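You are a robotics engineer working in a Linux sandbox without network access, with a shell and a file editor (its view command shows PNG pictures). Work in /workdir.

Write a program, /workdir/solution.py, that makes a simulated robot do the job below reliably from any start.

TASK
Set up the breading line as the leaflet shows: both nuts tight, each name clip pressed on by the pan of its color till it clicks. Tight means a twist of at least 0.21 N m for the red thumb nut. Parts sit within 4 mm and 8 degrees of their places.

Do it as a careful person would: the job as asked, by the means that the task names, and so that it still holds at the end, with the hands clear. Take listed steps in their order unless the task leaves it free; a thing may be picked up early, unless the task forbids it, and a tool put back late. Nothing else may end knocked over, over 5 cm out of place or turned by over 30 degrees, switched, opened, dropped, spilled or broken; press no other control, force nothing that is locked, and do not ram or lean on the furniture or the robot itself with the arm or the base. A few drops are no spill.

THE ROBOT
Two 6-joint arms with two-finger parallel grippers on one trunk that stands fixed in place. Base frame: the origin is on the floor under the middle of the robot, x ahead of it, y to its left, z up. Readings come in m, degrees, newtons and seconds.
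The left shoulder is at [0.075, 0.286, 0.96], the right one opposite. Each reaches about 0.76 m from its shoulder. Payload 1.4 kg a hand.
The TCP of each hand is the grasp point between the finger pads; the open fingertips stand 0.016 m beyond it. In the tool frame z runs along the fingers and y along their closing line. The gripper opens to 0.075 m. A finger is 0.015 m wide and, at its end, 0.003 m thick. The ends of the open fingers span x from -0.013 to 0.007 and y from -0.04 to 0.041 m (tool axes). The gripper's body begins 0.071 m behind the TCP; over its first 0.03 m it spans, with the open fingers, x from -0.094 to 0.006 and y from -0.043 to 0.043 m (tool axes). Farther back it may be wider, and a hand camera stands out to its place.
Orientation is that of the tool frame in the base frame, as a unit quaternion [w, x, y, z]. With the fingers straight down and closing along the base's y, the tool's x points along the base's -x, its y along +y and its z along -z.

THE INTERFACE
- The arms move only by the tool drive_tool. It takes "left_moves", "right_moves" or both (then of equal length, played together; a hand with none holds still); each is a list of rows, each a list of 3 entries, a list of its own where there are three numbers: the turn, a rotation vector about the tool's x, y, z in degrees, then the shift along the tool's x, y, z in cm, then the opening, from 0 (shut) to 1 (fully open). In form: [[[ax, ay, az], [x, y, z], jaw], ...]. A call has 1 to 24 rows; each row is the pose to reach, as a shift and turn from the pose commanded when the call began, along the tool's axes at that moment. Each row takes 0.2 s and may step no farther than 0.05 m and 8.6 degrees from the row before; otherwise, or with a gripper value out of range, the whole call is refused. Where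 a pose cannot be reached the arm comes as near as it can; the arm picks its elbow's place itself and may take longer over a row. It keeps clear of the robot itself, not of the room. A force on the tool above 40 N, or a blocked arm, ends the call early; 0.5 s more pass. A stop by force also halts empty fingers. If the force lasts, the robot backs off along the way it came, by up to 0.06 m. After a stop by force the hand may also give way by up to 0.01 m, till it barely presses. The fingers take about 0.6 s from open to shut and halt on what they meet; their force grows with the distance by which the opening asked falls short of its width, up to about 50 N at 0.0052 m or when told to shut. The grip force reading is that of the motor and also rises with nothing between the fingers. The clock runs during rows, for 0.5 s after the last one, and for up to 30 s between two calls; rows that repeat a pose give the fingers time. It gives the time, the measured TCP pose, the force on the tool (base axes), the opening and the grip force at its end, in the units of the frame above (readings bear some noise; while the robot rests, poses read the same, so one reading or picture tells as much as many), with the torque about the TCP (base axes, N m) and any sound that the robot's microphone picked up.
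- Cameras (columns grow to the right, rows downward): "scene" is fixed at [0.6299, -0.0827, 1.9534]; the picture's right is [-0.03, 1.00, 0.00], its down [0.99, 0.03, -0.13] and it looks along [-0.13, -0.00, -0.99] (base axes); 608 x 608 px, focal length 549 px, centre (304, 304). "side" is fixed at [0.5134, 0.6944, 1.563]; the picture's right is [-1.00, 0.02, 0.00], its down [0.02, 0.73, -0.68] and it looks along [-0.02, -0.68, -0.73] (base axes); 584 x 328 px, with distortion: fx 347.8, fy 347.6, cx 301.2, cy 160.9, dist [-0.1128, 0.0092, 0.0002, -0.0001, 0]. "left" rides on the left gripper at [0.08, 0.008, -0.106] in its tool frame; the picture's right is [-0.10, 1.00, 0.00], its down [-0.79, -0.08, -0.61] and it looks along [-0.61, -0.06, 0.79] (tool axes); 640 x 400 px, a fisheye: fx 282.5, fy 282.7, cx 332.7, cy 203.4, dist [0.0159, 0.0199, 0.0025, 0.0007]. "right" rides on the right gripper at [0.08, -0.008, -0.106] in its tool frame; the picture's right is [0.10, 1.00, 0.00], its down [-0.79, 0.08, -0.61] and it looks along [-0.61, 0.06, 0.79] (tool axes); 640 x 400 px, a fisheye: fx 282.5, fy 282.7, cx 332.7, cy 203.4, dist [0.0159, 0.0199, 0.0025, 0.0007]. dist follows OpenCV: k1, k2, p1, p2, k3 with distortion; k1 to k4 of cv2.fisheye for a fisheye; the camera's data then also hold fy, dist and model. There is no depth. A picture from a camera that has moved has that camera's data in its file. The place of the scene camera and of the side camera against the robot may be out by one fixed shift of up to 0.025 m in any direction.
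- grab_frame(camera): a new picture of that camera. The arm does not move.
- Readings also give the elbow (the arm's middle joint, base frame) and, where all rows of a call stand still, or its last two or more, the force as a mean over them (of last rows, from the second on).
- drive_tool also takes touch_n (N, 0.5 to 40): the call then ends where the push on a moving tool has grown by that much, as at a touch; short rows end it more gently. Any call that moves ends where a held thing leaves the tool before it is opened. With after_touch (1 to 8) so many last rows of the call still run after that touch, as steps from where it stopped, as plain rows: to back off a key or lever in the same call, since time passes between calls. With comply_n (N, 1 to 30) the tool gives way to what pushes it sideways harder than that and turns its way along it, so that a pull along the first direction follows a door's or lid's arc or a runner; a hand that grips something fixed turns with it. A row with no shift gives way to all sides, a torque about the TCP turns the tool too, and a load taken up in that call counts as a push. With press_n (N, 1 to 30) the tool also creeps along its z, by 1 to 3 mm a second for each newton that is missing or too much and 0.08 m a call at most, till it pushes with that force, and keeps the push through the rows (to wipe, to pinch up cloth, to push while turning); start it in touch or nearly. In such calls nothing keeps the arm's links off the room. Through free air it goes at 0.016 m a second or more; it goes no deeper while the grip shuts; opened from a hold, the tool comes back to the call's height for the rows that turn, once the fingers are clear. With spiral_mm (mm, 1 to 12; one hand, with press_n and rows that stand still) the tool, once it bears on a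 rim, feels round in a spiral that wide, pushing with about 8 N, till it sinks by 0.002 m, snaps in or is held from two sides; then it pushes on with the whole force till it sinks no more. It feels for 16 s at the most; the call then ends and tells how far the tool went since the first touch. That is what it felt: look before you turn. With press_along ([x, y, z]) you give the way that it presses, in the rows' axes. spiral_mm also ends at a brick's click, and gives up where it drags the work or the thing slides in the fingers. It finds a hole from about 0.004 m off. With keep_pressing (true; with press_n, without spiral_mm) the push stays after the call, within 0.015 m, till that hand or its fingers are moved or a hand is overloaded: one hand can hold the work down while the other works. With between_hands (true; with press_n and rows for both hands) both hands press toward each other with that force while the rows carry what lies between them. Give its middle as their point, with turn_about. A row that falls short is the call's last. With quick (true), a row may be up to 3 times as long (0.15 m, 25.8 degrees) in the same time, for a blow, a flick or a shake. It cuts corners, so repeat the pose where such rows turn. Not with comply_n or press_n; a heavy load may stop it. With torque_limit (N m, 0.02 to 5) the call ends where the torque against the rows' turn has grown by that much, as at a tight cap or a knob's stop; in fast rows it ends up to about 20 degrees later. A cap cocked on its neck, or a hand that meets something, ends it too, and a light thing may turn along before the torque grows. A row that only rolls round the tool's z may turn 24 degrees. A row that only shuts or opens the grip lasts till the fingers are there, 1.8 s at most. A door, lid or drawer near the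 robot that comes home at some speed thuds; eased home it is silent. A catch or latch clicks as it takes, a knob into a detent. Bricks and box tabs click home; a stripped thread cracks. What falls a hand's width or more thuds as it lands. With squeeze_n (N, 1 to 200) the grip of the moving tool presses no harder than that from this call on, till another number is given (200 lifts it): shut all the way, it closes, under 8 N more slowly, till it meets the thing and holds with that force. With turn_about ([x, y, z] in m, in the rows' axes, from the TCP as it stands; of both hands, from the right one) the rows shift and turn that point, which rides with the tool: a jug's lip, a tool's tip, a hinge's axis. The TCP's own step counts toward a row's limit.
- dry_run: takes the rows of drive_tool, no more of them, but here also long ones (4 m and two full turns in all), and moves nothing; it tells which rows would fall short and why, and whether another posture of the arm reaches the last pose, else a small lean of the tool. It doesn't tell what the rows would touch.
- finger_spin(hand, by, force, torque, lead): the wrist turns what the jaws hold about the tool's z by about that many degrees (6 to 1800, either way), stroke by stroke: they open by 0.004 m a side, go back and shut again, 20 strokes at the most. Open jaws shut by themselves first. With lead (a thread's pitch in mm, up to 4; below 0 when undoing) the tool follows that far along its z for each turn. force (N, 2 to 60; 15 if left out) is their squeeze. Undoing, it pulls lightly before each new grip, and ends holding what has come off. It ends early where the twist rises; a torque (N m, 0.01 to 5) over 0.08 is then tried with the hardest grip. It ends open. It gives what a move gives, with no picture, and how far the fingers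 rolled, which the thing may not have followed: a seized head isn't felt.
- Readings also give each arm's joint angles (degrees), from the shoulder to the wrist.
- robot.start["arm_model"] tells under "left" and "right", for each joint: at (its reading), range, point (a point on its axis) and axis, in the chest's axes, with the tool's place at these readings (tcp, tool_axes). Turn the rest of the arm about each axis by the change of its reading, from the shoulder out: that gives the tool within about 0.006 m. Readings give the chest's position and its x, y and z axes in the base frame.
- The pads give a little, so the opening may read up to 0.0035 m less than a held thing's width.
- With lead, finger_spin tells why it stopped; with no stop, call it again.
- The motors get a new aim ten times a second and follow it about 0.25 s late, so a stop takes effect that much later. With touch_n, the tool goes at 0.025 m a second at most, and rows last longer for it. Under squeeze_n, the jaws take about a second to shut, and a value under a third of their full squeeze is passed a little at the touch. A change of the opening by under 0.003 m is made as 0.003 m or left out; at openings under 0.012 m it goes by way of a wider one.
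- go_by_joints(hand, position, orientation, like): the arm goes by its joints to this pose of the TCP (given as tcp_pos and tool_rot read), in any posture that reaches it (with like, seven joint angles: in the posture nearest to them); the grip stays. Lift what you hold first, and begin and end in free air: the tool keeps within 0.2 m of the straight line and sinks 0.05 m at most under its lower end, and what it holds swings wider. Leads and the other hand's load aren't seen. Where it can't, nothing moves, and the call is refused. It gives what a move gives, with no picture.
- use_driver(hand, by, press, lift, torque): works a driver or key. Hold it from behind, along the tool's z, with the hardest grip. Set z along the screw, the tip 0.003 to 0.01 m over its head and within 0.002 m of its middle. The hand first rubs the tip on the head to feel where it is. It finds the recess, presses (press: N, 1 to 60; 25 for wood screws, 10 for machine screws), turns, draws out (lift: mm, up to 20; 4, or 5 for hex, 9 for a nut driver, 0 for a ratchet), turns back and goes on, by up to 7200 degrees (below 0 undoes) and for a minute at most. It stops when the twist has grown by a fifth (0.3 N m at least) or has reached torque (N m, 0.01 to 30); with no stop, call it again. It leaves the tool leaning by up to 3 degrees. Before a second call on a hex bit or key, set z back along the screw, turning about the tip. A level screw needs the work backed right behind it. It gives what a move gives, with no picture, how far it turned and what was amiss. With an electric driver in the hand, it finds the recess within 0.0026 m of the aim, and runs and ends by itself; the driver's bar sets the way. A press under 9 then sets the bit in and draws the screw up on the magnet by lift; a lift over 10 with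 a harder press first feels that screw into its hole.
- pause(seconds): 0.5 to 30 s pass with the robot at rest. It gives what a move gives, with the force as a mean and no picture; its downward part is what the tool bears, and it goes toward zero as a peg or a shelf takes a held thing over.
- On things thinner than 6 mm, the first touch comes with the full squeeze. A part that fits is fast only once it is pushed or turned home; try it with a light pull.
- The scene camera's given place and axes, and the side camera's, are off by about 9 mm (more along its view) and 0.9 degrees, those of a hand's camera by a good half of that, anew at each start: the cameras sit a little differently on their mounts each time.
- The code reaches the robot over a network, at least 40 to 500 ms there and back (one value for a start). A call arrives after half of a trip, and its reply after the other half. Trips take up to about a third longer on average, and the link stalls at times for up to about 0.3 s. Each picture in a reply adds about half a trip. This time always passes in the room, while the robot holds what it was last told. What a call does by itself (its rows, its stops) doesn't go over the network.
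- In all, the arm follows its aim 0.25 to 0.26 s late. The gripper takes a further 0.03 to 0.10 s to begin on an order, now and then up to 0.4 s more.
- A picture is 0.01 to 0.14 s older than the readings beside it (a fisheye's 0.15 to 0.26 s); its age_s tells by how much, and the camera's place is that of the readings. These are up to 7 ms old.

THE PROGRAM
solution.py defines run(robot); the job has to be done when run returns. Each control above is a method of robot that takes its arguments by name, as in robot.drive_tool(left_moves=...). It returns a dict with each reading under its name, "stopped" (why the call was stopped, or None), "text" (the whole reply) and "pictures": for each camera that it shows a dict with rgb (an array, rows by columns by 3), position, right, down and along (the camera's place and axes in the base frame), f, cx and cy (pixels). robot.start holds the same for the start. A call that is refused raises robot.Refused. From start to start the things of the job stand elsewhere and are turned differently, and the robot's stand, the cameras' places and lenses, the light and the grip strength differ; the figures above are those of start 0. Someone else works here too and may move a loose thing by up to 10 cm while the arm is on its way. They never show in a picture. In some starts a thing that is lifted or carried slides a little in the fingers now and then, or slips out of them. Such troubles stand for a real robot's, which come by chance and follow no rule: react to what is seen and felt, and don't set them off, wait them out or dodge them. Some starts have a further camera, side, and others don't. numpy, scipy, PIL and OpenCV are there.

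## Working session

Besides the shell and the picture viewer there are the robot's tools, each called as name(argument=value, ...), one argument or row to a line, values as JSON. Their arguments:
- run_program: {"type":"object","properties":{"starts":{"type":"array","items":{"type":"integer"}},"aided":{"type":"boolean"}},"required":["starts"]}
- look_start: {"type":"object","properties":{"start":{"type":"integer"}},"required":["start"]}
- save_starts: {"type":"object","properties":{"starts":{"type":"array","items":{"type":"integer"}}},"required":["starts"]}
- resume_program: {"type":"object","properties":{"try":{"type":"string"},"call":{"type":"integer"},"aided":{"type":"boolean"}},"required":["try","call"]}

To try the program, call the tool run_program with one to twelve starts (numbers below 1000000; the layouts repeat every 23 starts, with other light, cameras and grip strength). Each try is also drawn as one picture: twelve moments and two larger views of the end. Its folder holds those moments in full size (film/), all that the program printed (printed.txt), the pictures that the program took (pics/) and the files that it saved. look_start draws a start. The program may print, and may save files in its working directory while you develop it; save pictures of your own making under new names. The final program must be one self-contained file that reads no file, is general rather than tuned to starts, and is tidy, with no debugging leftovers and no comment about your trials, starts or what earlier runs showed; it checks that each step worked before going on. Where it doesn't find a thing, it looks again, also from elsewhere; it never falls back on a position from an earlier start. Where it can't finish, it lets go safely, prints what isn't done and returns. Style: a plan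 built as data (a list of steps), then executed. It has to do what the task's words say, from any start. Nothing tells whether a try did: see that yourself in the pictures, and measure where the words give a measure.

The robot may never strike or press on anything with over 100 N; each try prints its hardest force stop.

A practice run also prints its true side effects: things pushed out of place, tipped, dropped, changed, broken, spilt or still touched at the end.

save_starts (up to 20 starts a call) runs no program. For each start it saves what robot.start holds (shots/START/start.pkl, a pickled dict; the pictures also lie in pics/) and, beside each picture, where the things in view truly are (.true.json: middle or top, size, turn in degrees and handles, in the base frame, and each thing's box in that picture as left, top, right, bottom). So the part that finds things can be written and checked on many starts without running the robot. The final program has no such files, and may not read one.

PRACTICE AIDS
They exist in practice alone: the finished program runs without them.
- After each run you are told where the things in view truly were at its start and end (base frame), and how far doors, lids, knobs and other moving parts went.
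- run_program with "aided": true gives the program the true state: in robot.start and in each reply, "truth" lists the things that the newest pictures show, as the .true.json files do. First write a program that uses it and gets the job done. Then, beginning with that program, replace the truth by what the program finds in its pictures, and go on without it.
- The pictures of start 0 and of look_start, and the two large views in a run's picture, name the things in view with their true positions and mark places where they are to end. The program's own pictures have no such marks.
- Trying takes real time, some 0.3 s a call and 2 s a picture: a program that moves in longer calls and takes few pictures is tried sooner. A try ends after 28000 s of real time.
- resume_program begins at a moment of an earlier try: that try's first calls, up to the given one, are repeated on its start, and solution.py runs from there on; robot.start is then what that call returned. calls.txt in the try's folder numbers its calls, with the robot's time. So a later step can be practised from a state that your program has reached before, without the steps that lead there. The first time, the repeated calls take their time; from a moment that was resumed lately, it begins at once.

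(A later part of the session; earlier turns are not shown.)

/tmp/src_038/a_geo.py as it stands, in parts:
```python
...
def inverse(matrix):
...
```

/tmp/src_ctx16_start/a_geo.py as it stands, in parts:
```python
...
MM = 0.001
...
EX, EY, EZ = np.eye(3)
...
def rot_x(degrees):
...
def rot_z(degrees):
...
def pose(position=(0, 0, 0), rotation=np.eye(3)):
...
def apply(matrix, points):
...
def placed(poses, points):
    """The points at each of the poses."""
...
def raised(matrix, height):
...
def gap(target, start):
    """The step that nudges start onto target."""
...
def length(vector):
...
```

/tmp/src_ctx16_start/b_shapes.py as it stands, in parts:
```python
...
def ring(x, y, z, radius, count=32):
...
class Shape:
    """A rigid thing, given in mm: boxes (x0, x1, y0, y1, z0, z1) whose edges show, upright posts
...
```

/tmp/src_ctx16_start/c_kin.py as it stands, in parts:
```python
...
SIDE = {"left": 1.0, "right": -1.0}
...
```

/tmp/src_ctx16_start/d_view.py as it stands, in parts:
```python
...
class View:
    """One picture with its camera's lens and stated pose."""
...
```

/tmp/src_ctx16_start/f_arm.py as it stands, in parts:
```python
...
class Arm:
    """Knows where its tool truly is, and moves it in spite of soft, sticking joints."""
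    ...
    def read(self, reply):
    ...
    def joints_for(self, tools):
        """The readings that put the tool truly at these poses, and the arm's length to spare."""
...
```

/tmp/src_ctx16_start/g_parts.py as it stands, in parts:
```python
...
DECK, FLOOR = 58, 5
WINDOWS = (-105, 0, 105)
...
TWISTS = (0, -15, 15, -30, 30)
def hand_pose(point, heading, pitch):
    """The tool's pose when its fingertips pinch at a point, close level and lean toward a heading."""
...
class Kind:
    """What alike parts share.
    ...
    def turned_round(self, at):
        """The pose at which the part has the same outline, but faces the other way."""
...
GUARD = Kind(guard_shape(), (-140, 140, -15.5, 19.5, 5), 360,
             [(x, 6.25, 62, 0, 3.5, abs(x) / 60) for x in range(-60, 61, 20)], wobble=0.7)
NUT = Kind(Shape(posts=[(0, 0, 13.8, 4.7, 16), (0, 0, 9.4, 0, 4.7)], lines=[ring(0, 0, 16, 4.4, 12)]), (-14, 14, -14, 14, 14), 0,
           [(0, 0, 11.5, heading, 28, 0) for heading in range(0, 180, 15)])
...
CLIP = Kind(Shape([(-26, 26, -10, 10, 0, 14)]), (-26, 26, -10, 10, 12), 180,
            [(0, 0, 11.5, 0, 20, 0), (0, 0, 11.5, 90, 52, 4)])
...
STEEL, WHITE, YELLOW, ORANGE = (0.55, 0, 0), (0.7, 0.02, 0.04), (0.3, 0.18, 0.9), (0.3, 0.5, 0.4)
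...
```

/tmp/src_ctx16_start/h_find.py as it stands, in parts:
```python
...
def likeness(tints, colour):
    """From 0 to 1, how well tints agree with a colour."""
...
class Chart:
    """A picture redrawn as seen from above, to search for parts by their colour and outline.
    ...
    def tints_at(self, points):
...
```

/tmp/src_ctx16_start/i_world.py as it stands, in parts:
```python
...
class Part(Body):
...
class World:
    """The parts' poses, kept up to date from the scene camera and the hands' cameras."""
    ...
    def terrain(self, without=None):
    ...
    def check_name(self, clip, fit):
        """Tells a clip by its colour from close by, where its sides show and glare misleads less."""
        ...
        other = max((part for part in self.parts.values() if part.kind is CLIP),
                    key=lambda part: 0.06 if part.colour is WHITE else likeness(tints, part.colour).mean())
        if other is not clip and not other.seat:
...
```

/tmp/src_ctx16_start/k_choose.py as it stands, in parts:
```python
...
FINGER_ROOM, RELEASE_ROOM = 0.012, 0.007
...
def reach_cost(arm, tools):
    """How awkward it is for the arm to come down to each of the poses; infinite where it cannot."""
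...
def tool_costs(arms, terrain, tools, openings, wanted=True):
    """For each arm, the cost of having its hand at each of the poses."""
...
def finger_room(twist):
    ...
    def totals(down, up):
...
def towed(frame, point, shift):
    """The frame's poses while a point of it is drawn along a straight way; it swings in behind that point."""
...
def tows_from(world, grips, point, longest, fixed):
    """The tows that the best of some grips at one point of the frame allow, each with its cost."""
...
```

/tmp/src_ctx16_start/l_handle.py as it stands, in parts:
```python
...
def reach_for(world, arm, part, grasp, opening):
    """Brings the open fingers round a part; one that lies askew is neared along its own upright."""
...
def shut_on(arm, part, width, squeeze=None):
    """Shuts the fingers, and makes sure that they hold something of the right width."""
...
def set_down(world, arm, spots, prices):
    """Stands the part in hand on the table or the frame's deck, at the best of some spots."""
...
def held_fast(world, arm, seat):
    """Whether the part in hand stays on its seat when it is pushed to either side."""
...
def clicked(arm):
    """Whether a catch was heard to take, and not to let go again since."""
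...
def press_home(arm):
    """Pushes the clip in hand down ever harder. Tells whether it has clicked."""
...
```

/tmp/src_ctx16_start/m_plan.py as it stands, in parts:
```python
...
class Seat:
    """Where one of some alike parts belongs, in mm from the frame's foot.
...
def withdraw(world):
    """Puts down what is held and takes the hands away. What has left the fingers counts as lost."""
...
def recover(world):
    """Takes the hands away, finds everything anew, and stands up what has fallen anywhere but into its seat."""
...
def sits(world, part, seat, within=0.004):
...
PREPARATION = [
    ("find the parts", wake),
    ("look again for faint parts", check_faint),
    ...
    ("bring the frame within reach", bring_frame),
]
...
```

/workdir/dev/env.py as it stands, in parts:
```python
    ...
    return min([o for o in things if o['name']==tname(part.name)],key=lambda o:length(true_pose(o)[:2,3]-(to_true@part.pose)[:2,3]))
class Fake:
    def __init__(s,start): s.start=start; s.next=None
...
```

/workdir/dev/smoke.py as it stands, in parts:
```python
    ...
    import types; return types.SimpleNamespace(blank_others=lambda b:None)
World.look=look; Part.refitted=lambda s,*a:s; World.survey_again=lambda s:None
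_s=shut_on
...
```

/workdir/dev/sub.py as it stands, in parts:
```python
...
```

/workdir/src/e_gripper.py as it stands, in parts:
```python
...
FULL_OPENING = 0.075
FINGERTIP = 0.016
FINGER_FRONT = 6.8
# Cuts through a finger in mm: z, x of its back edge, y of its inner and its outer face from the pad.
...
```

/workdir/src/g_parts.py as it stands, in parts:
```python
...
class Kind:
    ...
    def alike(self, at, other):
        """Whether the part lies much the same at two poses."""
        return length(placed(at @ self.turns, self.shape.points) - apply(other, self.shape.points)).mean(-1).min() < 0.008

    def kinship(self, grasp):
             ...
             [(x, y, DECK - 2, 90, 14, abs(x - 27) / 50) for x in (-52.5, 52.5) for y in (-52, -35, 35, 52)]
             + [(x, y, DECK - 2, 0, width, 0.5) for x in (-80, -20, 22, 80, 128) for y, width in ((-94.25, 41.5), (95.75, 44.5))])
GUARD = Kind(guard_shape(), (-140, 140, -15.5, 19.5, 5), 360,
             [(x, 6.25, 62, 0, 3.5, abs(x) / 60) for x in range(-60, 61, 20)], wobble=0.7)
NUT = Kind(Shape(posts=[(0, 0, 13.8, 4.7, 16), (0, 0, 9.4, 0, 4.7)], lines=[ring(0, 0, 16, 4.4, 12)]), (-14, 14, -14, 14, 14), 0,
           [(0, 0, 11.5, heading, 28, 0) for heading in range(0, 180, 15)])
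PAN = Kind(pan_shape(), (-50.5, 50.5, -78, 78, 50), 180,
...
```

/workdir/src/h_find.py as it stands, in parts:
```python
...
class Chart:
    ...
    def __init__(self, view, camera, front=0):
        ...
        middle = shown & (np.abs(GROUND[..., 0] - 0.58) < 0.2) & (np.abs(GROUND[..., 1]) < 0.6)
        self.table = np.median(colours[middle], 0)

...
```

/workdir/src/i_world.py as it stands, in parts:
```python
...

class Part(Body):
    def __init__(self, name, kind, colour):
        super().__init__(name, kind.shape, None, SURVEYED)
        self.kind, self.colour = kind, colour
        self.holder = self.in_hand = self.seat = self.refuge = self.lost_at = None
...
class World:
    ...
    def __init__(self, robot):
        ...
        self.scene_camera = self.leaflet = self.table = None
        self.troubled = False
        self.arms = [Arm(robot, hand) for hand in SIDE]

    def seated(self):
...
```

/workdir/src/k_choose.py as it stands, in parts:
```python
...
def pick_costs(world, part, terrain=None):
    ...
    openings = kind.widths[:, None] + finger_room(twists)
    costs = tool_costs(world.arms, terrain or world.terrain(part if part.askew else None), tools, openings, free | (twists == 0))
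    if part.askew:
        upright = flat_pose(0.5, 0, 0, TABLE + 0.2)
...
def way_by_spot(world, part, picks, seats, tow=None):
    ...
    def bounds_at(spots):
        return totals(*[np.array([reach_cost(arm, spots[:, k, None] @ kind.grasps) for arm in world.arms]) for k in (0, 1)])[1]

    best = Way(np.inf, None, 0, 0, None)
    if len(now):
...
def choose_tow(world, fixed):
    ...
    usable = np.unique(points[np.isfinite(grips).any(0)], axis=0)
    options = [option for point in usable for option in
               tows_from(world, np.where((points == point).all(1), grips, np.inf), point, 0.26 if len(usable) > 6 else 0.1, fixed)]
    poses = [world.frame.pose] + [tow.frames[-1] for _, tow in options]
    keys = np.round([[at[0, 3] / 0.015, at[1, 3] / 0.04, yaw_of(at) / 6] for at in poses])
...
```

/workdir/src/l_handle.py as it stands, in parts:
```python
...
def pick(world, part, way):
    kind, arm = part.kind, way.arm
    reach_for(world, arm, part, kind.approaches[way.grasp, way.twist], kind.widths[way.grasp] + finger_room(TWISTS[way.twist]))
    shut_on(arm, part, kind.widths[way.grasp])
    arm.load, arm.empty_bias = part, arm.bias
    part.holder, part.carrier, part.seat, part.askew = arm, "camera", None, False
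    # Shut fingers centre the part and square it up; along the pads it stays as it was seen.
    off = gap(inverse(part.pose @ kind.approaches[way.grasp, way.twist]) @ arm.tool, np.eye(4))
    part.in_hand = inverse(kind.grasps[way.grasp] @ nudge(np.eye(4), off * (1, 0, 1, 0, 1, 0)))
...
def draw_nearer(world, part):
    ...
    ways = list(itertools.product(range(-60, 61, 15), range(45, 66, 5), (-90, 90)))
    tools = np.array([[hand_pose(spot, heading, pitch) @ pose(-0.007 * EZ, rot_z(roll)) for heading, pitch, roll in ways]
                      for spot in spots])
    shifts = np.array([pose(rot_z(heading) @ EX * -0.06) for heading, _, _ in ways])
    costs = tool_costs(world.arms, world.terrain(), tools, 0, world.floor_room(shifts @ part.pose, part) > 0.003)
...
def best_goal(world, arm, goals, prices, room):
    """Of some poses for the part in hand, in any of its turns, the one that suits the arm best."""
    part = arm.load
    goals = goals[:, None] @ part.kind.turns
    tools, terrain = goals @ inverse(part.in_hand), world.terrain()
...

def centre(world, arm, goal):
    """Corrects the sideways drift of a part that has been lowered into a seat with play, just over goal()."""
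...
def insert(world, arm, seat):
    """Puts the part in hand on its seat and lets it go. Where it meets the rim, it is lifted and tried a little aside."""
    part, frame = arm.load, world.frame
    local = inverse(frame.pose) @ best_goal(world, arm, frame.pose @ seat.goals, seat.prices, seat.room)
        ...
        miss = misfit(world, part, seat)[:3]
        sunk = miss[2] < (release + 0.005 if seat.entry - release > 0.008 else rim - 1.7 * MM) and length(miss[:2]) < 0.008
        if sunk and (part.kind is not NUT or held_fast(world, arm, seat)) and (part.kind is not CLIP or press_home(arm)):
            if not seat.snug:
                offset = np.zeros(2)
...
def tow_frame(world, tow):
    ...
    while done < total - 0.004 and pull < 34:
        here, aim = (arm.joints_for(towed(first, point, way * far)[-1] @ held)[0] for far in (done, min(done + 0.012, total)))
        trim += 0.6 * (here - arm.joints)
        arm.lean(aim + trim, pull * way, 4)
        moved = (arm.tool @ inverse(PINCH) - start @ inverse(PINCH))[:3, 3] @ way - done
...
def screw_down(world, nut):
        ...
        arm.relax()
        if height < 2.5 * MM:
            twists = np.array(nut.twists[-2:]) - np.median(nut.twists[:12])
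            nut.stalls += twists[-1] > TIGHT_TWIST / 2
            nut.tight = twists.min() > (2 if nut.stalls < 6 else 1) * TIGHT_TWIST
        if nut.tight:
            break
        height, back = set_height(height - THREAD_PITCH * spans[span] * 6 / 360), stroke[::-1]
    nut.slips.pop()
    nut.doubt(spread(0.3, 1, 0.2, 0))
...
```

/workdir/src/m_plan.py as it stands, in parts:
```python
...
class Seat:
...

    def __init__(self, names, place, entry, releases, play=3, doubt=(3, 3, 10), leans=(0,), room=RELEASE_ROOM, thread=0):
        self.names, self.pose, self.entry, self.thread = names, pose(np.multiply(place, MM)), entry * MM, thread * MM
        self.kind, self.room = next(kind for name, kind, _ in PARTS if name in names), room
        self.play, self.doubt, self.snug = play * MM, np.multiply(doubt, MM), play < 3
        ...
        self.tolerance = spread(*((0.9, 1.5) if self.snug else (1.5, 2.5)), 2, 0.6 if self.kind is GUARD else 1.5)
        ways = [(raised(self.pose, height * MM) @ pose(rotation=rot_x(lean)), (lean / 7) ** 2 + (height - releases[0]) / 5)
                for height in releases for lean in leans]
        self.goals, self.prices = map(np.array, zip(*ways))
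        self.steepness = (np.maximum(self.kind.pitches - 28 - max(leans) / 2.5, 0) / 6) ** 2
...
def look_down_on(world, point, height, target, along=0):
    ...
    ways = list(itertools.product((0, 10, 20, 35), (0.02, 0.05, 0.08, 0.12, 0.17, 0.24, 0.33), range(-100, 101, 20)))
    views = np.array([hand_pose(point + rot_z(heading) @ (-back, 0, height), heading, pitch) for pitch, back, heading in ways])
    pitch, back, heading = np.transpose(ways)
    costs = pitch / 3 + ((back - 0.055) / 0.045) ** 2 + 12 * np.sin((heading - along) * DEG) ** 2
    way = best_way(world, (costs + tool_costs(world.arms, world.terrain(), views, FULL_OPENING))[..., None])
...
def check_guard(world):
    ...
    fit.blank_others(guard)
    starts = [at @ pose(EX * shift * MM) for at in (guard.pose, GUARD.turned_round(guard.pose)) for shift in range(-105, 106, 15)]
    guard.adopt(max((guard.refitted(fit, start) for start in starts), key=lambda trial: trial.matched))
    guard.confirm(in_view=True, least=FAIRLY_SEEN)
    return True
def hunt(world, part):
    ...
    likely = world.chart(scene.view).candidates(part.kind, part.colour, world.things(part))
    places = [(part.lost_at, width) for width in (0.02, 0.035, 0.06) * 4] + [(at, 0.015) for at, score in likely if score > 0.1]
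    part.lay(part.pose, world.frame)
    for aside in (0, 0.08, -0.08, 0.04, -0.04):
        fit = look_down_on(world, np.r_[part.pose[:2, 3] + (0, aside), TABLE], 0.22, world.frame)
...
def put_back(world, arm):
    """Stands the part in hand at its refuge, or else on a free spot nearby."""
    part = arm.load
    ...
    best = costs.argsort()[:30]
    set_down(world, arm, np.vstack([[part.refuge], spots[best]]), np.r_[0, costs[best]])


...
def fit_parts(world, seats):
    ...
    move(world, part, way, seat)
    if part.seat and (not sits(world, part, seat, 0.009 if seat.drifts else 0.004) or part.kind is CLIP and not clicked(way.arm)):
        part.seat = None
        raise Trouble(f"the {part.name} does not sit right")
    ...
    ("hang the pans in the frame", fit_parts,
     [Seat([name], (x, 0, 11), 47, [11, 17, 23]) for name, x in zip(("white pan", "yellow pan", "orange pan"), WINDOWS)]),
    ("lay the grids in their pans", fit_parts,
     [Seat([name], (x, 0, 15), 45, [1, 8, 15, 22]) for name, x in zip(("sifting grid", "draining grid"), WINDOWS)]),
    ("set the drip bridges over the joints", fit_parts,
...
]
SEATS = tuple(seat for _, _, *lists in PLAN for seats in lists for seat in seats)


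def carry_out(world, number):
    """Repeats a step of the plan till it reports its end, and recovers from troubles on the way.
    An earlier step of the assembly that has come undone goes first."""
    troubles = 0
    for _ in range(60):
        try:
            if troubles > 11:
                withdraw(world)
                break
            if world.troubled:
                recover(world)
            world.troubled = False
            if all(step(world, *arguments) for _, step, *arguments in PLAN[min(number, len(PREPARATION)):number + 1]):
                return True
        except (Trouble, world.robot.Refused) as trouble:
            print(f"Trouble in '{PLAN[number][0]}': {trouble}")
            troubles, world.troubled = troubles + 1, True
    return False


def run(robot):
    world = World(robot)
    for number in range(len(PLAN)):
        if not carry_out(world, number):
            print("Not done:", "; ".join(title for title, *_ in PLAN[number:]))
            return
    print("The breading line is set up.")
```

```bash
cd /workdir && cat > /tmp/ed1.py <<'E'
exec(open('/workdir/dev/sub.py').read())
sub('e_gripper','FINGERTIP = 0.016\n','')
sub('h_find','self.table = np.median(colours[middle], 0)','self.table = np.median(colours[middle if middle.sum() > 500 else shown], 0)')
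sub('g_parts','''        return length(placed(at @ self.turns, self.shape.points) - apply(other, self.shape.points)).mean(-1).min() < 0.008
''','''        apart = placed(at @ self.turns, self.shape.points) - apply(other, self.shape.points)
        return length(apart).mean(-1).min() < 0.008
''')
sub('g_parts','''             + [(x, y, DECK - 2, 0, width, 0.5) for x in (-80, -20, 22, 80, 128) for y, width in ((-94.25, 41.5), (95.75, 44.5))])
''','''             + [(x, y, DECK - 2, 0, width, 0.5)
                for x in (-80, -20, 22, 80, 128) for y, width in ((-94.25, 41.5), (95.75, 44.5))])
''')
sub('g_parts','''NUT = Kind(Shape(posts=[(0, 0, 13.8, 4.7, 16), (0, 0, 9.4, 0, 4.7)], lines=[ring(0, 0, 16, 4.4, 12)]), (-14, 14, -14, 14, 14), 0,
           [(0, 0, 11.5, heading, 28, 0) for heading in range(0, 180, 15)])''','''NUT = Kind(Shape(posts=[(0, 0, 13.8, 4.7, 16), (0, 0, 9.4, 0, 4.7)], lines=[ring(0, 0, 16, 4.4, 12)]),
           (-14, 14, -14, 14, 14), 0, [(0, 0, 11.5, heading, 28, 0) for heading in range(0, 180, 15)])''')
sub('k_choose','''    costs = tool_costs(world.arms, terrain or world.terrain(part if part.askew else None), tools, openings, free | (twists == 0))
''','''    terrain = terrain or world.terrain(part if part.askew else None)
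    costs = tool_costs(world.arms, terrain, tools, openings, free | (twists == 0))
''')
sub('k_choose','''        return totals(*[np.array([reach_cost(arm, spots[:, k, None] @ kind.grasps) for arm in world.arms]) for k in (0, 1)])[1]
''','''        return totals(*[np.array([reach_cost(arm, spots[:, k, None] @ kind.grasps) for arm in world.arms])
                        for k in (0, 1)])[1]
''')
sub('k_choose','''    options = [option for point in usable for option in
               tows_from(world, np.where((points == point).all(1), grips, np.inf), point, 0.26 if len(usable) > 6 else 0.1, fixed)]
''','''    longest = 0.26 if len(usable) > 6 else 0.1
    options = [option for point in usable for option in
               tows_from(world, np.where((points == point).all(1), grips, np.inf), point, longest, fixed)]
''')
sub('l_handle','''    kind, arm = part.kind, way.arm
    reach_for(world, arm, part, kind.approaches[way.grasp, way.twist], kind.widths[way.grasp] + finger_room(TWISTS[way.twist]))
    shut_on(arm, part, kind.widths[way.grasp])
''','''    """Takes hold of a part, lifts it a little, and makes sure that it came along."""
    kind, arm = part.kind, way.arm
    approach, width = kind.approaches[way.grasp, way.twist], kind.widths[way.grasp]
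    reach_for(world, arm, part, approach, width + finger_room(TWISTS[way.twist]))
    shut_on(arm, part, width)
''')
sub('l_handle','off = gap(inverse(part.pose @ kind.approaches[way.grasp, way.twist]) @ arm.tool, np.eye(4))','off = gap(inverse(part.pose @ approach) @ arm.tool, np.eye(4))')
sub('l_handle','''    tools = np.array([[hand_pose(spot, heading, pitch) @ pose(-0.007 * EZ, rot_z(roll)) for heading, pitch, roll in ways]
                      for spot in spots])
''','''    tools = np.array([[hand_pose(spot, heading, pitch) @ pose(-0.007 * EZ, rot_z(roll))
                       for heading, pitch, roll in ways] for spot in spots])
''')
sub('l_handle','''    """Puts the part in hand on its seat and lets it go. Where it meets the rim, it is lifted and tried a little aside."""''',
'''    """Puts the part in hand on its seat and lets it go.
    Where it meets the rim, it is lifted and tried a little aside."""''')
sub('l_handle','''        sunk = miss[2] < (release + 0.005 if seat.entry - release > 0.008 else rim - 1.7 * MM) and length(miss[:2]) < 0.008
        if sunk and (part.kind is not NUT or held_fast(world, arm, seat)) and (part.kind is not CLIP or press_home(arm)):
''','''        deep_enough = release + 0.005 if seat.entry - release > 0.008 else rim - 1.7 * MM
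        if miss[2] < deep_enough and length(miss[:2]) < 0.008 and goes_home(world, arm, seat):
''')
sub('l_handle','''def centre(world, arm, goal):''','''def goes_home(world, arm, seat):
    """Whether a part that has sunk into its seat is truly on it. A clip is pressed on for that."""
    if seat.kind is CLIP:
        return press_home(arm)
    return seat.kind is not NUT or held_fast(world, arm, seat)


def centre(world, arm, goal):''')
sub('l_handle','''        here, aim = (arm.joints_for(towed(first, point, way * far)[-1] @ held)[0] for far in (done, min(done + 0.012, total)))
''','''        here, aim = (arm.joints_for(towed(first, point, way * far)[-1] @ held)[0]
                     for far in (done, min(done + 0.012, total)))
''')
sub('l_handle','''        if nut.tight:
            break
''','''        if nut.tight:
            print(f"The {nut.name} stood a twist of {max(nut.twists[-nut.stalls:]) - running:.2f} N m.")
            break
''')
sub('l_handle','''            twists = np.array(nut.twists[-2:]) - np.median(nut.twists[:12])
''','''            twists = np.array(nut.twists[-2:]) - running
''')
sub('l_handle','''        if height < 2.5 * MM:
''','''        running = np.median(nut.twists[:12])
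        if height < 2.5 * MM:
''')
sub('l_handle','''    part = arm.load
    spots''','XX') if 0 else None
sub('m_plan','''    def __init__(self, names, place, entry, releases, play=3, doubt=(3, 3, 10), leans=(0,), room=RELEASE_ROOM, thread=0):
''','''    def __init__(self, names, place, entry, releases, play=3, doubt=(3, 3, 10), leans=(0,), room=RELEASE_ROOM,
                 thread=0):
''')
sub('m_plan','''        ways = [(raised(self.pose, height * MM) @ pose(rotation=rot_x(lean)), (lean / 7) ** 2 + (height - releases[0]) / 5)
                for height in releases for lean in leans]
''','''        ways = [(raised(self.pose, height * MM) @ pose(rotation=rot_x(lean)),
                 (lean / 7) ** 2 + (height - releases[0]) / 5) for height in releases for lean in leans]
''')
sub('m_plan','''    views = np.array([hand_pose(point + rot_z(heading) @ (-back, 0, height), heading, pitch) for pitch, back, heading in ways])
''','''    views = np.array([hand_pose(point + rot_z(heading) @ (-back, 0, height), heading, pitch)
                      for pitch, back, heading in ways])
''')
sub('m_plan','''    starts = [at @ pose(EX * shift * MM) for at in (guard.pose, GUARD.turned_round(guard.pose)) for shift in range(-105, 106, 15)]
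''','''    starts = [at @ pose(EX * shift * MM)
              for at in (guard.pose, GUARD.turned_round(guard.pose)) for shift in range(-105, 106, 15)]
''')
sub('m_plan','''    places = [(part.lost_at, width) for width in (0.02, 0.035, 0.06) * 4] + [(at, 0.015) for at, score in likely if score > 0.1]
''','''    places = [(part.lost_at, width) for width in (0.02, 0.035, 0.06) * 4]
    places += [(at, 0.015) for at, score in likely if score > 0.1]
''')
sub('m_plan','''    if part.seat and (not sits(world, part, seat, 0.009 if seat.drifts else 0.004) or part.kind is CLIP and not clicked(way.arm)):
''','''    popped = part.kind is CLIP and not clicked(way.arm)
    if part.seat and (popped or not sits(world, part, seat, 0.009 if seat.drifts else 0.004)):
''')
sub('m_plan','''     [Seat([name], (x, 0, 11), 47, [11, 17, 23]) for name, x in zip(("white pan", "yellow pan", "orange pan"), WINDOWS)]),
''','''     [Seat([name], (x, 0, 11), 47, [11, 17, 23])
      for name, x in zip(("white pan", "yellow pan", "orange pan"), WINDOWS)]),
''')
sub('m_plan','''    """Stands the part in hand at its refuge, or else on a free spot nearby."""''','''    """Stands the part in hand at its refuge if it has one, or else on a free spot nearby."""''')
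sub('m_plan','''    set_down(world, arm, np.vstack([[part.refuge], spots[best]]), np.r_[0, costs[best]])
''','''    refuges = [] if part.refuge is None else [part.refuge]
    set_down(world, arm, np.array([*refuges, *spots[best]]), np.r_[[0] * len(refuges), costs[best]])
''')
between('m_plan','def carry_out(world, number):',None,'''def carry_out(world, number):
    """Repeats a step of the plan till it reports its end, and recovers from troubles on the way.
    An earlier step of the assembly that has come undone goes first."""
    troubles = 0
    for _ in range(MOST_ROUNDS):
        try:
            if world.troubled and world.surveyed:
                recover(world)
            world.troubled = False
            if all(step(world, *arguments) for _, step, *arguments in PLAN[min(number, len(PREPARATION)):number + 1]):
                return True
        except world.troubles as trouble:
            print(f"Trouble in '{PLAN[number][0]}': {trouble}")
            troubles, world.troubled = troubles + 1, True
        if troubles == MOST_TROUBLES:
            break
    return False


def give_up(world, number):
    """Lets go safely, and tells which steps are not done."""
    for _ in range(3 * world.surveyed):
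        try:
            withdraw(world)
            break
        except world.troubles as trouble:
            print(f"Trouble in letting go: {trouble}")
    print("Not done:", "; ".join(title for title, *_ in PLAN[number:]))


def run(robot):
    """Carries out the plan, step by step."""
    world = World(robot)
    for number in range(len(PLAN)):
        if not carry_out(world, number):
            return give_up(world, number)
    print("The breading line is set up.")
''')
sub('m_plan','''SEATS = tuple(seat for _, _, *lists in PLAN for seats in lists for seat in seats)
''','''SEATS = tuple(seat for _, _, *lists in PLAN for seats in lists for seat in seats)
MOST_ROUNDS, MOST_TROUBLES = 60, 12
''')
sub('i_world','''        self.troubled = False
        self.arms = [Arm(robot, hand) for hand in SIDE]
''','''        self.troubled, self.troubles = False, (Trouble, robot.Refused, np.linalg.LinAlgError)
        self.arms = [Arm(robot, hand) for hand in SIDE]

    @property
    def surveyed(self):
        return self.table is not None
''')
sub('i_world','''class Part(Body):
''','''class Part(Body):
    """One part of the line: where it is, which hand or seat holds it, and what has gone wrong with it so far."""

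''')
E
python /tmp/ed1.py && awk 'length>120{print FILENAME":"FNR": "length}' src/*.py; grep -n "FINGERTIP" src/*.py dev/wrap.py dev/offline.py dev/full.py; cat dev/full.py; cat dev/mk.py
```

```text
def body(world):
    first=0 if "RESUME" not in globals() else 4 if world.seated() else 3
    for k in range(len(PLAN))[first:globals().get('LAST',99)]:
        if not carry_out(world,k): print('NOT DONE',PLAN[k][0]); break
    say(clock(world),'end')
def run(robot): guarded(robot,body)
# usage: mk.py script [try mark]
import sys,glob,pickle,base64,zlib
src=''.join(open(f).read() for f in sorted(glob.glob('/workdir/src/*.py')))
extra=''
if len(sys.argv)>2:
    d=glob.glob(f'/workdir/runs/{sys.argv[2]}*')[0]; S,L=pickle.load(open(d+'/states.pkl','rb')); n,st=S[sys.argv[3]] if not sys.argv[3].isdigit() else [(l[0],l[3]) for l in L if l[0]==int(sys.argv[3])][0]
    extra=f"CALL0={n}\nRESUME={base64.b64encode(zlib.compress(st))!r}\n"; print('resume',d.split('/')[-1],'call',n)
open('/workdir/solution.py','w').write(src+'\n'+extra+open('/workdir/dev/wrap.py').read()+open(sys.argv[1]).read())
compile(open('/workdir/solution.py').read(),'s','exec')
```

```bash
cd /workdir && export OMP_NUM_THREADS=1 OPENBLAS_NUM_THREADS=1 && (python dev/smoke.py 2 2>&1 | cut -c1-200 | tail -22) & (cd /workdir; export OMP_NUM_THREADS=1 OPENBLAS_NUM_THREADS=1; python dev/t_surv4.py 0 2 2>&1 | tail -8 | cut -c1-200); wait; python -m pyflakes --version 2>&1 | head -1
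```

```text
Traceback (most recent call last):
  File "/workdir/dev/smoke.py", line 36, in <module>
    W0=truth_world(s); R=Sim(s); W=World(R); W.leaflet=W0.leaflet
  File "<string>", line 4, in truth_world
  File "src/i_world.py", line 88, in __init__
    self.troubled, self.troubles = False, (Trouble, robot.Refused, np.linalg.LinAlgError)
                                                    ^^^^^^^^^^^^^
AttributeError: 'Fake' object has no attribute 'Refused'
Traceback (most recent call last):
  File "/workdir/dev/t_surv4.py", line 12, in <module>
    R=Fake(ST); W=World(R); R.next={'pictures':{'scene':pic}}; W.survey(); bad=[]
                  ~~~~~^^^
  File "src/i_world.py", line 88, in __init__
    self.troubled, self.troubles = False, (Trouble, robot.Refused, np.linalg.LinAlgError)
                                                    ^^^^^^^^^^^^^
AttributeError: 'Fake' object has no attribute 'Refused'
python3.13: No module named pyflakes
```

```bash
cd /workdir && grep -n -A3 "class Fake" dev/offline.py && sed -i 's/^class Fake:$/class Fake:\n    class Refused(Exception): pass/' dev/offline.py && export OMP_NUM_THREADS=1 OPENBLAS_NUM_THREADS=1 && { (python dev/smoke.py 2 2>&1 | cut -c1-200 | tail -22) & (python dev/t_surv4.py 0 2 2>&1 | tail -8 | cut -c1-200); wait; }
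```

```text
(no output)
```

```bash
cd /workdir && grep -n "Fake" dev/*.py | head -5; cat dev/offline.py | head -40
```

```text
dev/chain.py:30:    W=World(Fake(ST0)); _restore(W,pickle.loads(R.L[n][3 if after else 2])); return W
dev/env.py:56:class Fake:
dev/offline.py:4:    st=load(s); R=Fake(st); W=World(R); th=truth(s)
dev/offline.py:18:    W=World(Fake(load(0))); _restore(W,pickle.loads(S[mark][1] if isinstance(mark,str) else [l for l in L if l[0]==abs(mark)][0][3 if mark>0 else 2])); return W
dev/replay.py:28:    W=World(Fake(load(0))); _restore(W,pickle.loads(looks[0][2])); fix(W); part=W.parts[mv[1]]; arm=W.arms[mv[2]=='right']; k=0
exec(open('/workdir/dev/env.py').read())
LEAF=pickle.load(open('/workdir/leaf.pkl','rb'))
def truth_world(s):
    st=load(s); R=Fake(st); W=World(R); th=truth(s)
    for p in W.parts.values():
        o=[o for o in th if o['name']==tname(p.name)][0]; th.remove(o); p.pose=true_pose(o)
    W.leaflet=LEAF[s%23]
    return W
def _restore(world,st):
    arms={a.hand:a for a in world.arms}; vars(world).update(st['world'])
    for n,d in st['parts'].items():
        p=world.parts[n]; vars(p).update(d); p.holder=arms.get(p.holder); p.seat=None if p.seat is None else SEATS[p.seat]
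    for h,d in st['arms'].items():
        a=arms[h]; vars(a).update(d); a.load=world.parts.get(a.load)
def rundir(t): return glob.glob(f'/workdir/runs/{t}*')[0]
def state_world(t,mark):
    d=rundir(t); S,L=pickle.load(open(d+'/states.pkl','rb')); st=pickle.load(open(d+'/log.pkl','rb'))[0]
    W=World(Fake(load(0))); _restore(W,pickle.loads(S[mark][1] if isinstance(mark,str) else [l for l in L if l[0]==abs(mark)][0][3 if mark>0 else 2])); return W
def pictures(t,n0=None):
    d=rundir(t); st,log=pickle.load(open(d+'/log.pkl','rb')); total=len(open(d+'/calls.txt').read().strip().split('\n')); n=total-sum(l[0]!='note' for l in log); P={}
    for name,k,r in log:
        if name=='note': continue
        n+=1
        if name=='grab_frame': P[n]=list(r['pictures'].values())[0]; P[n]['rgb']=cv2.imdecode(P[n]['rgb'],1)
    return P
```

```bash
cd /workdir && cat > /tmp/ed2.py <<'E'
exec(open('/workdir/dev/sub.py').read())
sub('i_world','        self.troubled, self.troubles = False, (Trouble, robot.Refused, np.linalg.LinAlgError)\n','        self.troubled = False\n')
sub('m_plan','''        except world.troubles as trouble:
            print(f"Trouble in '{''','''        except (Trouble, world.robot.Refused, np.linalg.LinAlgError) as trouble:
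            print(f"Trouble in '{''')
sub('m_plan','''        except world.troubles as trouble:
            print(f"Trouble in letting''','''        except (Trouble, world.robot.Refused) as trouble:
            print(f"Trouble in letting''')
E
python /tmp/ed2.py; export OMP_NUM_THREADS=1 OPENBLAS_NUM_THREADS=1 && { (python dev/smoke.py 2 2>&1 | cut -c1-200 | tail -22) & (python dev/t_surv4.py 0 2 2>&1 | tail -8 | cut -c1-200); wait; }
```

```text
Traceback (most recent call last):
  File "/workdir/dev/t_surv4.py", line 19, in <module>
    ch=Chart(View(pic),W.scene_camera); cl=[p for p in W.parts.values() if p.kind is CLIP]; C=[ch.chroma(CLIP,p.pose) for p in cl]
                                                                                               ^^^^^^^^^
AttributeError: 'Chart' object has no attribute 'chroma'
  File "src/m_plan.py", line 170, in set_aside
    move(world, part, way)
    ~~~~^^^^^^^^^^^^^^^^^^
  File "/workdir/dev/smoke.py", line 32, in move
    def move(w,p,way,seat=None): print('  ',p.name,way.arm.hand,'%.0f'%way.cost,way.spot is None,end=';'); _mv(w,p,way,seat)
                                                                                                           ~~~^^^^^^^^^^^^^^
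  File "src/m_plan.py", line 153, in move
    pick(world, part, way)
    ~~~~^^^^^^^^^^^^^^^^^^
  File "src/l_handle.py", line 88, in pick
    reach_for(world, arm, part, approach, width + finger_room(TWISTS[way.twist]))
    ~~~~~~~~~^^^^^^^^^^^^^^^^^^^^^^^^^^^^^^^^^^^^^^^^^^^^^^^^^^^^^^^^^^^^^^^^^^^^
  File "src/l_handle.py", line 64, in reach_for
    hover_over(world, arm, part, before, opening)
    ~~~~~~~~~~^^^^^^^^^^^^^^^^^^^^^^^^^^^^^^^^^^^
  File "src/l_handle.py", line 54, in hover_over
    world.check_name(part, fit)
    ~~~~~~~~~~~~~~~~^^^^^^^^^^^
  File "src/i_world.py", line 198, in check_name
    tints = Chart(fit.view, fit.camera).tints_at(apply(clip.pose, inside))
                  ^^^^^^^^
AttributeError: 'types.SimpleNamespace' object has no attribute 'view'
```

```bash
cd /workdir && sed -i 's/^World.look=look;/World.check_name=lambda *a:None; World.look=look;/' dev/smoke.py && cat dev/t_surv4.py
```

```text
exec(open('/workdir/dev/chain.py').read())
SC=pickle.load(open('/workdir/scenes.pkl','rb')); CAM=pickle.load(open('/workdir/cams.pkl','rb')); ST=load(0)
items=[(k,v) for k,v in SC.items() if not(isinstance(k,int) or str(k).startswith('045_start14') and str(k)[-1] in '1356')]
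if not os.path.exists('/workdir/scenes2.pkl'):
    more=[]
    for t in ['053_start323']+[d.split('/')[-1] for d in sorted(glob.glob('/workdir/runs/050_*'))]:
        try: R=Run(t); n=min(n for n,l in R.log.items() if l[0]=='grab_frame' and l[1]['camera']=='scene'); more.append((t,(R.picture(n),R.log[n][2]['truth'])))
        except Exception as e: print(t,e)
    pickle.dump(more,open('/workdir/scenes2.pkl','wb'))
items=pickle.load(open('/workdir/scenes2.pkl','rb'))+items
for k,(pic,T) in items[int(sys.argv[1])::int(sys.argv[2])]:
    R=Fake(ST); W=World(R); R.next={'pictures':{'scene':pic}}; W.survey(); bad=[]
    f=true_pose([o for o in T if o['name']=='breading frame'][0]); to=f@inverse(W.frame.pose)
    for p in W.parts.values():
        c=[o for o in T if o['name']==tname(p.name)]
        if not c: bad.append((p.name,'hidden')); continue
        at=to@p.pose; o=min(c,key=lambda o:length(true_pose(o)[:2,3]-at[:2,3])); e=length(true_pose(o)[:2,3]-at[:2,3]); y=abs(wrap(yaw_of(at)-yaw_of(true_pose(o)),180 if p.kind is GUARD else p.kind.period or 1))
        if e>.02 or y>8 or p.mark<.5: bad.append((p.name,int(e/MM),int(y),round(float(p.mark),2)))
    ch=Chart(View(pic),W.scene_camera); cl=[p for p in W.parts.values() if p.kind is CLIP]; C=[ch.chroma(CLIP,p.pose) for p in cl]
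    costs=sorted(sum(length(c-p.colour[1:])**2 for c,p in zip(o,cl)) for o in itertools.permutations(C))
    bog=ch.find(CLIP,WHITE,W.things())[1]
    print(str(k)[-6:],bad,' '.join('%.2f'%p.mark for p in cl),' '.join('(%.2f %.2f)'%tuple(c) for c in C),'margin %.2f bogus %.2f'%(costs[1]-costs[0],bog),flush=True)
```

```bash
cd /workdir && python - <<'E'
s=open('dev/t_surv4.py').read()
s=s[:s.index("    ch=Chart(View(pic)")]+"    print(str(k)[-6:],bad,flush=True)\n"
open('dev/t_surv4.py','w').write(s)
E
cat > dev/t_name.py <<'E'
exec(open('/workdir/dev/chain.py').read())
for t in ['056_start351','056_start357','056_start345']:
    R=Run(t)
    for l in R.trace:
        m=re.match(r' *(\d+) +\d+s move (\w+ clip)',l)
        if m:
            n=min(k for k in R.L if k>int(m[1])); W=world_at(R,n); arm=[a for a in W.arms if a.hand==R.L[n][1]][0]; p=W.parts[m[2]]
            W.robot.next={'pictures':{arm.hand:R.picture(n)}}; fit=W.look(arm,p)
            if p.agreement<.3: continue
            try: W.check_name(p,fit); r='ok'
            except Trouble as e: r=str(e)
            print(t[-3:],n,m[2],r,flush=True)
E
export OMP_NUM_THREADS=1 OPENBLAS_NUM_THREADS=1 && { (python dev/smoke.py 2 2>&1 | cut -c1-200 | tail -22; python dev/t_name.py 2>&1 | tail -30) & (timeout 200 python dev/t_surv4.py 0 8 2>&1 | tail -8 | cut -c1-200); wait; }
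```

```text
look again for faint parts True 0 0 0
see which way the splash guard faces True 11 3 0
   bridge 2 right 6 False;   nut 2 right 12 False;   guard right 28 False;   bridge 2 left 7 False;   nut 2 right 6 False;   egg clip left 6 False;   crumbs clip right 6 False;   starch clip right 12 
bring the frame within reach True 394 125 30
   guard right 15 False;   guard left 7 True;set the splash guard on its studs True 498 156 33
   nut 2 right 2 True;   nut 1 left 3 True;set the thumb nuts on the studs True 610 191 38
The nut 1 stood a twist of 0.60 N m.
The nut 2 stood a twist of 0.60 N m.
tighten the thumb nuts True 1520 461 41
   orange pan left 1 True;   white pan left 1 True;   yellow pan left 10 False;   yellow pan left 1 True;hang the pans in the frame True 1709 523 52
   draining grid right 1 True;   sifting grid right 9 True;lay the grids in their pans True 1812 555 57
   bridge 1 right 1 True;   bridge 2 left 1 True;set the drip bridges over the joints True 1901 584 58
   crumbs clip right 0 True;   egg clip left 1 True;   starch clip right 2 True;press the name clips on True 2070 637 60
   cup right 12 False;   cup right 0 True;stand the fork cup in its hole True 2152 662 65
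check the whole line True 2174 668 65
351 93 egg clip the crumbs clip had been taken for the egg clip
351 114 crumbs clip the egg clip had been taken for the crumbs clip
351 136 starch clip ok
351 1066 crumbs clip the egg clip had been taken for the crumbs clip
351 1319 egg clip the starch clip had been taken for the egg clip
351 1570 crumbs clip the egg clip had been taken for the crumbs clip
351 1838 crumbs clip the egg clip had been taken for the crumbs clip
351 1861 starch clip ok
351 1902 crumbs clip the egg clip had been taken for the crumbs clip
351 2096 crumbs clip the egg clip had been taken for the crumbs clip
351 2279 egg clip the crumbs clip had been taken for the egg clip
351 2479 crumbs clip the egg clip had been taken for the crumbs clip
357 66 egg clip ok
357 86 crumbs clip ok
357 106 starch clip ok
357 185 starch clip ok
357 1180 egg clip ok
357 1213 crumbs clip ok
357 1246 starch clip ok
345 51 egg clip ok
345 77 crumbs clip ok
345 112 starch clip ok
345 1170 crumbs clip ok
345 1204 starch clip ok
345 1238 egg clip ok
art323 []
art319 []
art353 []
art120 []
art131 []
art146 []
```

```bash
cd /workdir && cat > dev/t_name2.py <<'E'
exec(open('/workdir/dev/chain.py').read())
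R=Run('056_start351')
for n in (93,1066,1319,1570,2279):
    W=world_at(R,n); arm=[a for a in W.arms if a.hand==R.L[n][1]][0]
    name=[re.match(r' *(\d+) +\d+s move (\w+ clip)',l) for l in R.trace]; name=[m[2] for m in name if m and int(m[1])<n][-1]
    p=W.parts[name]; W.robot.next={'pictures':{arm.hand:R.picture(n)}}; fit=W.look(arm,p)
    inside = np.vstack([0.8 * CLIP.footprint + EZ * height * MM for height in (3, 7, 11)])
    tints = Chart(fit.view, fit.camera).tints_at(apply(p.pose, inside))
    T=[o for o in R.truth(n) if 'clip' in o['name']]; o=min(T,key=lambda o:length(np.array(o['centre'][:2])-p.pose[:2,3]))
    print(n,name,'true:',o['name'],'%.3f'%length(np.array(o['centre'][:2])-p.pose[:2,3]),'Y %.2f O %.2f'%(likeness(tints,YELLOW).mean(),likeness(tints,ORANGE).mean()),tints.mean(0).round(2),'%.2f'%p.agreement)
E
OMP_NUM_THREADS=1 python dev/t_name2.py
```

```text
93 egg clip true: crumbs name clip 0.022 Y 0.02 O 0.63 [-0.16  0.45  0.48] 0.72
1066 crumbs clip true: egg name clip 0.022 Y 0.55 O 0.01 [0.5  0.12 0.51] 0.96
1319 egg clip true: crumbs name clip 0.023 Y 0.00 O 0.11 [0.3  0.22 0.06] 0.79
1570 crumbs clip true: egg name clip 0.021 Y 0.36 O 0.01 [0.5  0.09 0.33] 0.95
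2279 egg clip true: crumbs name clip 0.024 Y 0.00 O 0.17 [0.27 0.29 0.12] 0.84
```

```bash
cd /workdir && sed -i 's/part.colour is WHITE/part.colour == WHITE/' src/i_world.py && cat src/*.py > solution.py && python - <<'E'
import ast,re,builtins
s=open('/workdir/solution.py').read(); t=ast.parse(s)
names={n.id for n in ast.walk(t) if isinstance(n,ast.Name) and isinstance(n.ctx,ast.Load)}|{n.attr for n in ast.walk(t) if isinstance(n,ast.Attribute)}
for n in ast.walk(t):
    if isinstance(n,(ast.FunctionDef,ast.ClassDef)) and n.name not in names: print('unused def',n.name)
for n in t.body:
    if isinstance(n,ast.Assign):
        for x in ast.walk(n.targets[0]):
            if isinstance(x,ast.Name) and x.id not in names: print('unused const',x.id)
stored={n.id for n in ast.walk(t) if isinstance(n,ast.Name) and isinstance(n.ctx,ast.Store)}|{n.name for n in ast.walk(t) if isinstance(n,(ast.FunctionDef,ast.ClassDef))}|{a.arg for n in ast.walk(t) if isinstance(n,ast.arguments) for a in n.args+n.kwonlyargs+[x for x in (n.vararg,n.kwarg) if x]}|{(a.asname or a.name).split('.')[0] for n in ast.walk(t) if isinstance(n,(ast.Import,ast.ImportFrom)) for a in n.names}|{n.name for n in ast.walk(t) if isinstance(n,ast.ExceptHandler)}
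print('undefined',{n.id for n in ast.walk(t) if isinstance(n,ast.Name)}-stored-set(dir(builtins)))
print(len(s.split('\n')),max(map(len,s.split('\n'))))
E
cp solution.py /tmp/solution_v1.py; df -h /workdir | tail -1
```

```text
unused def run
undefined set()
2354 120
/dev/vda        252G   15G   67G  18% /
```

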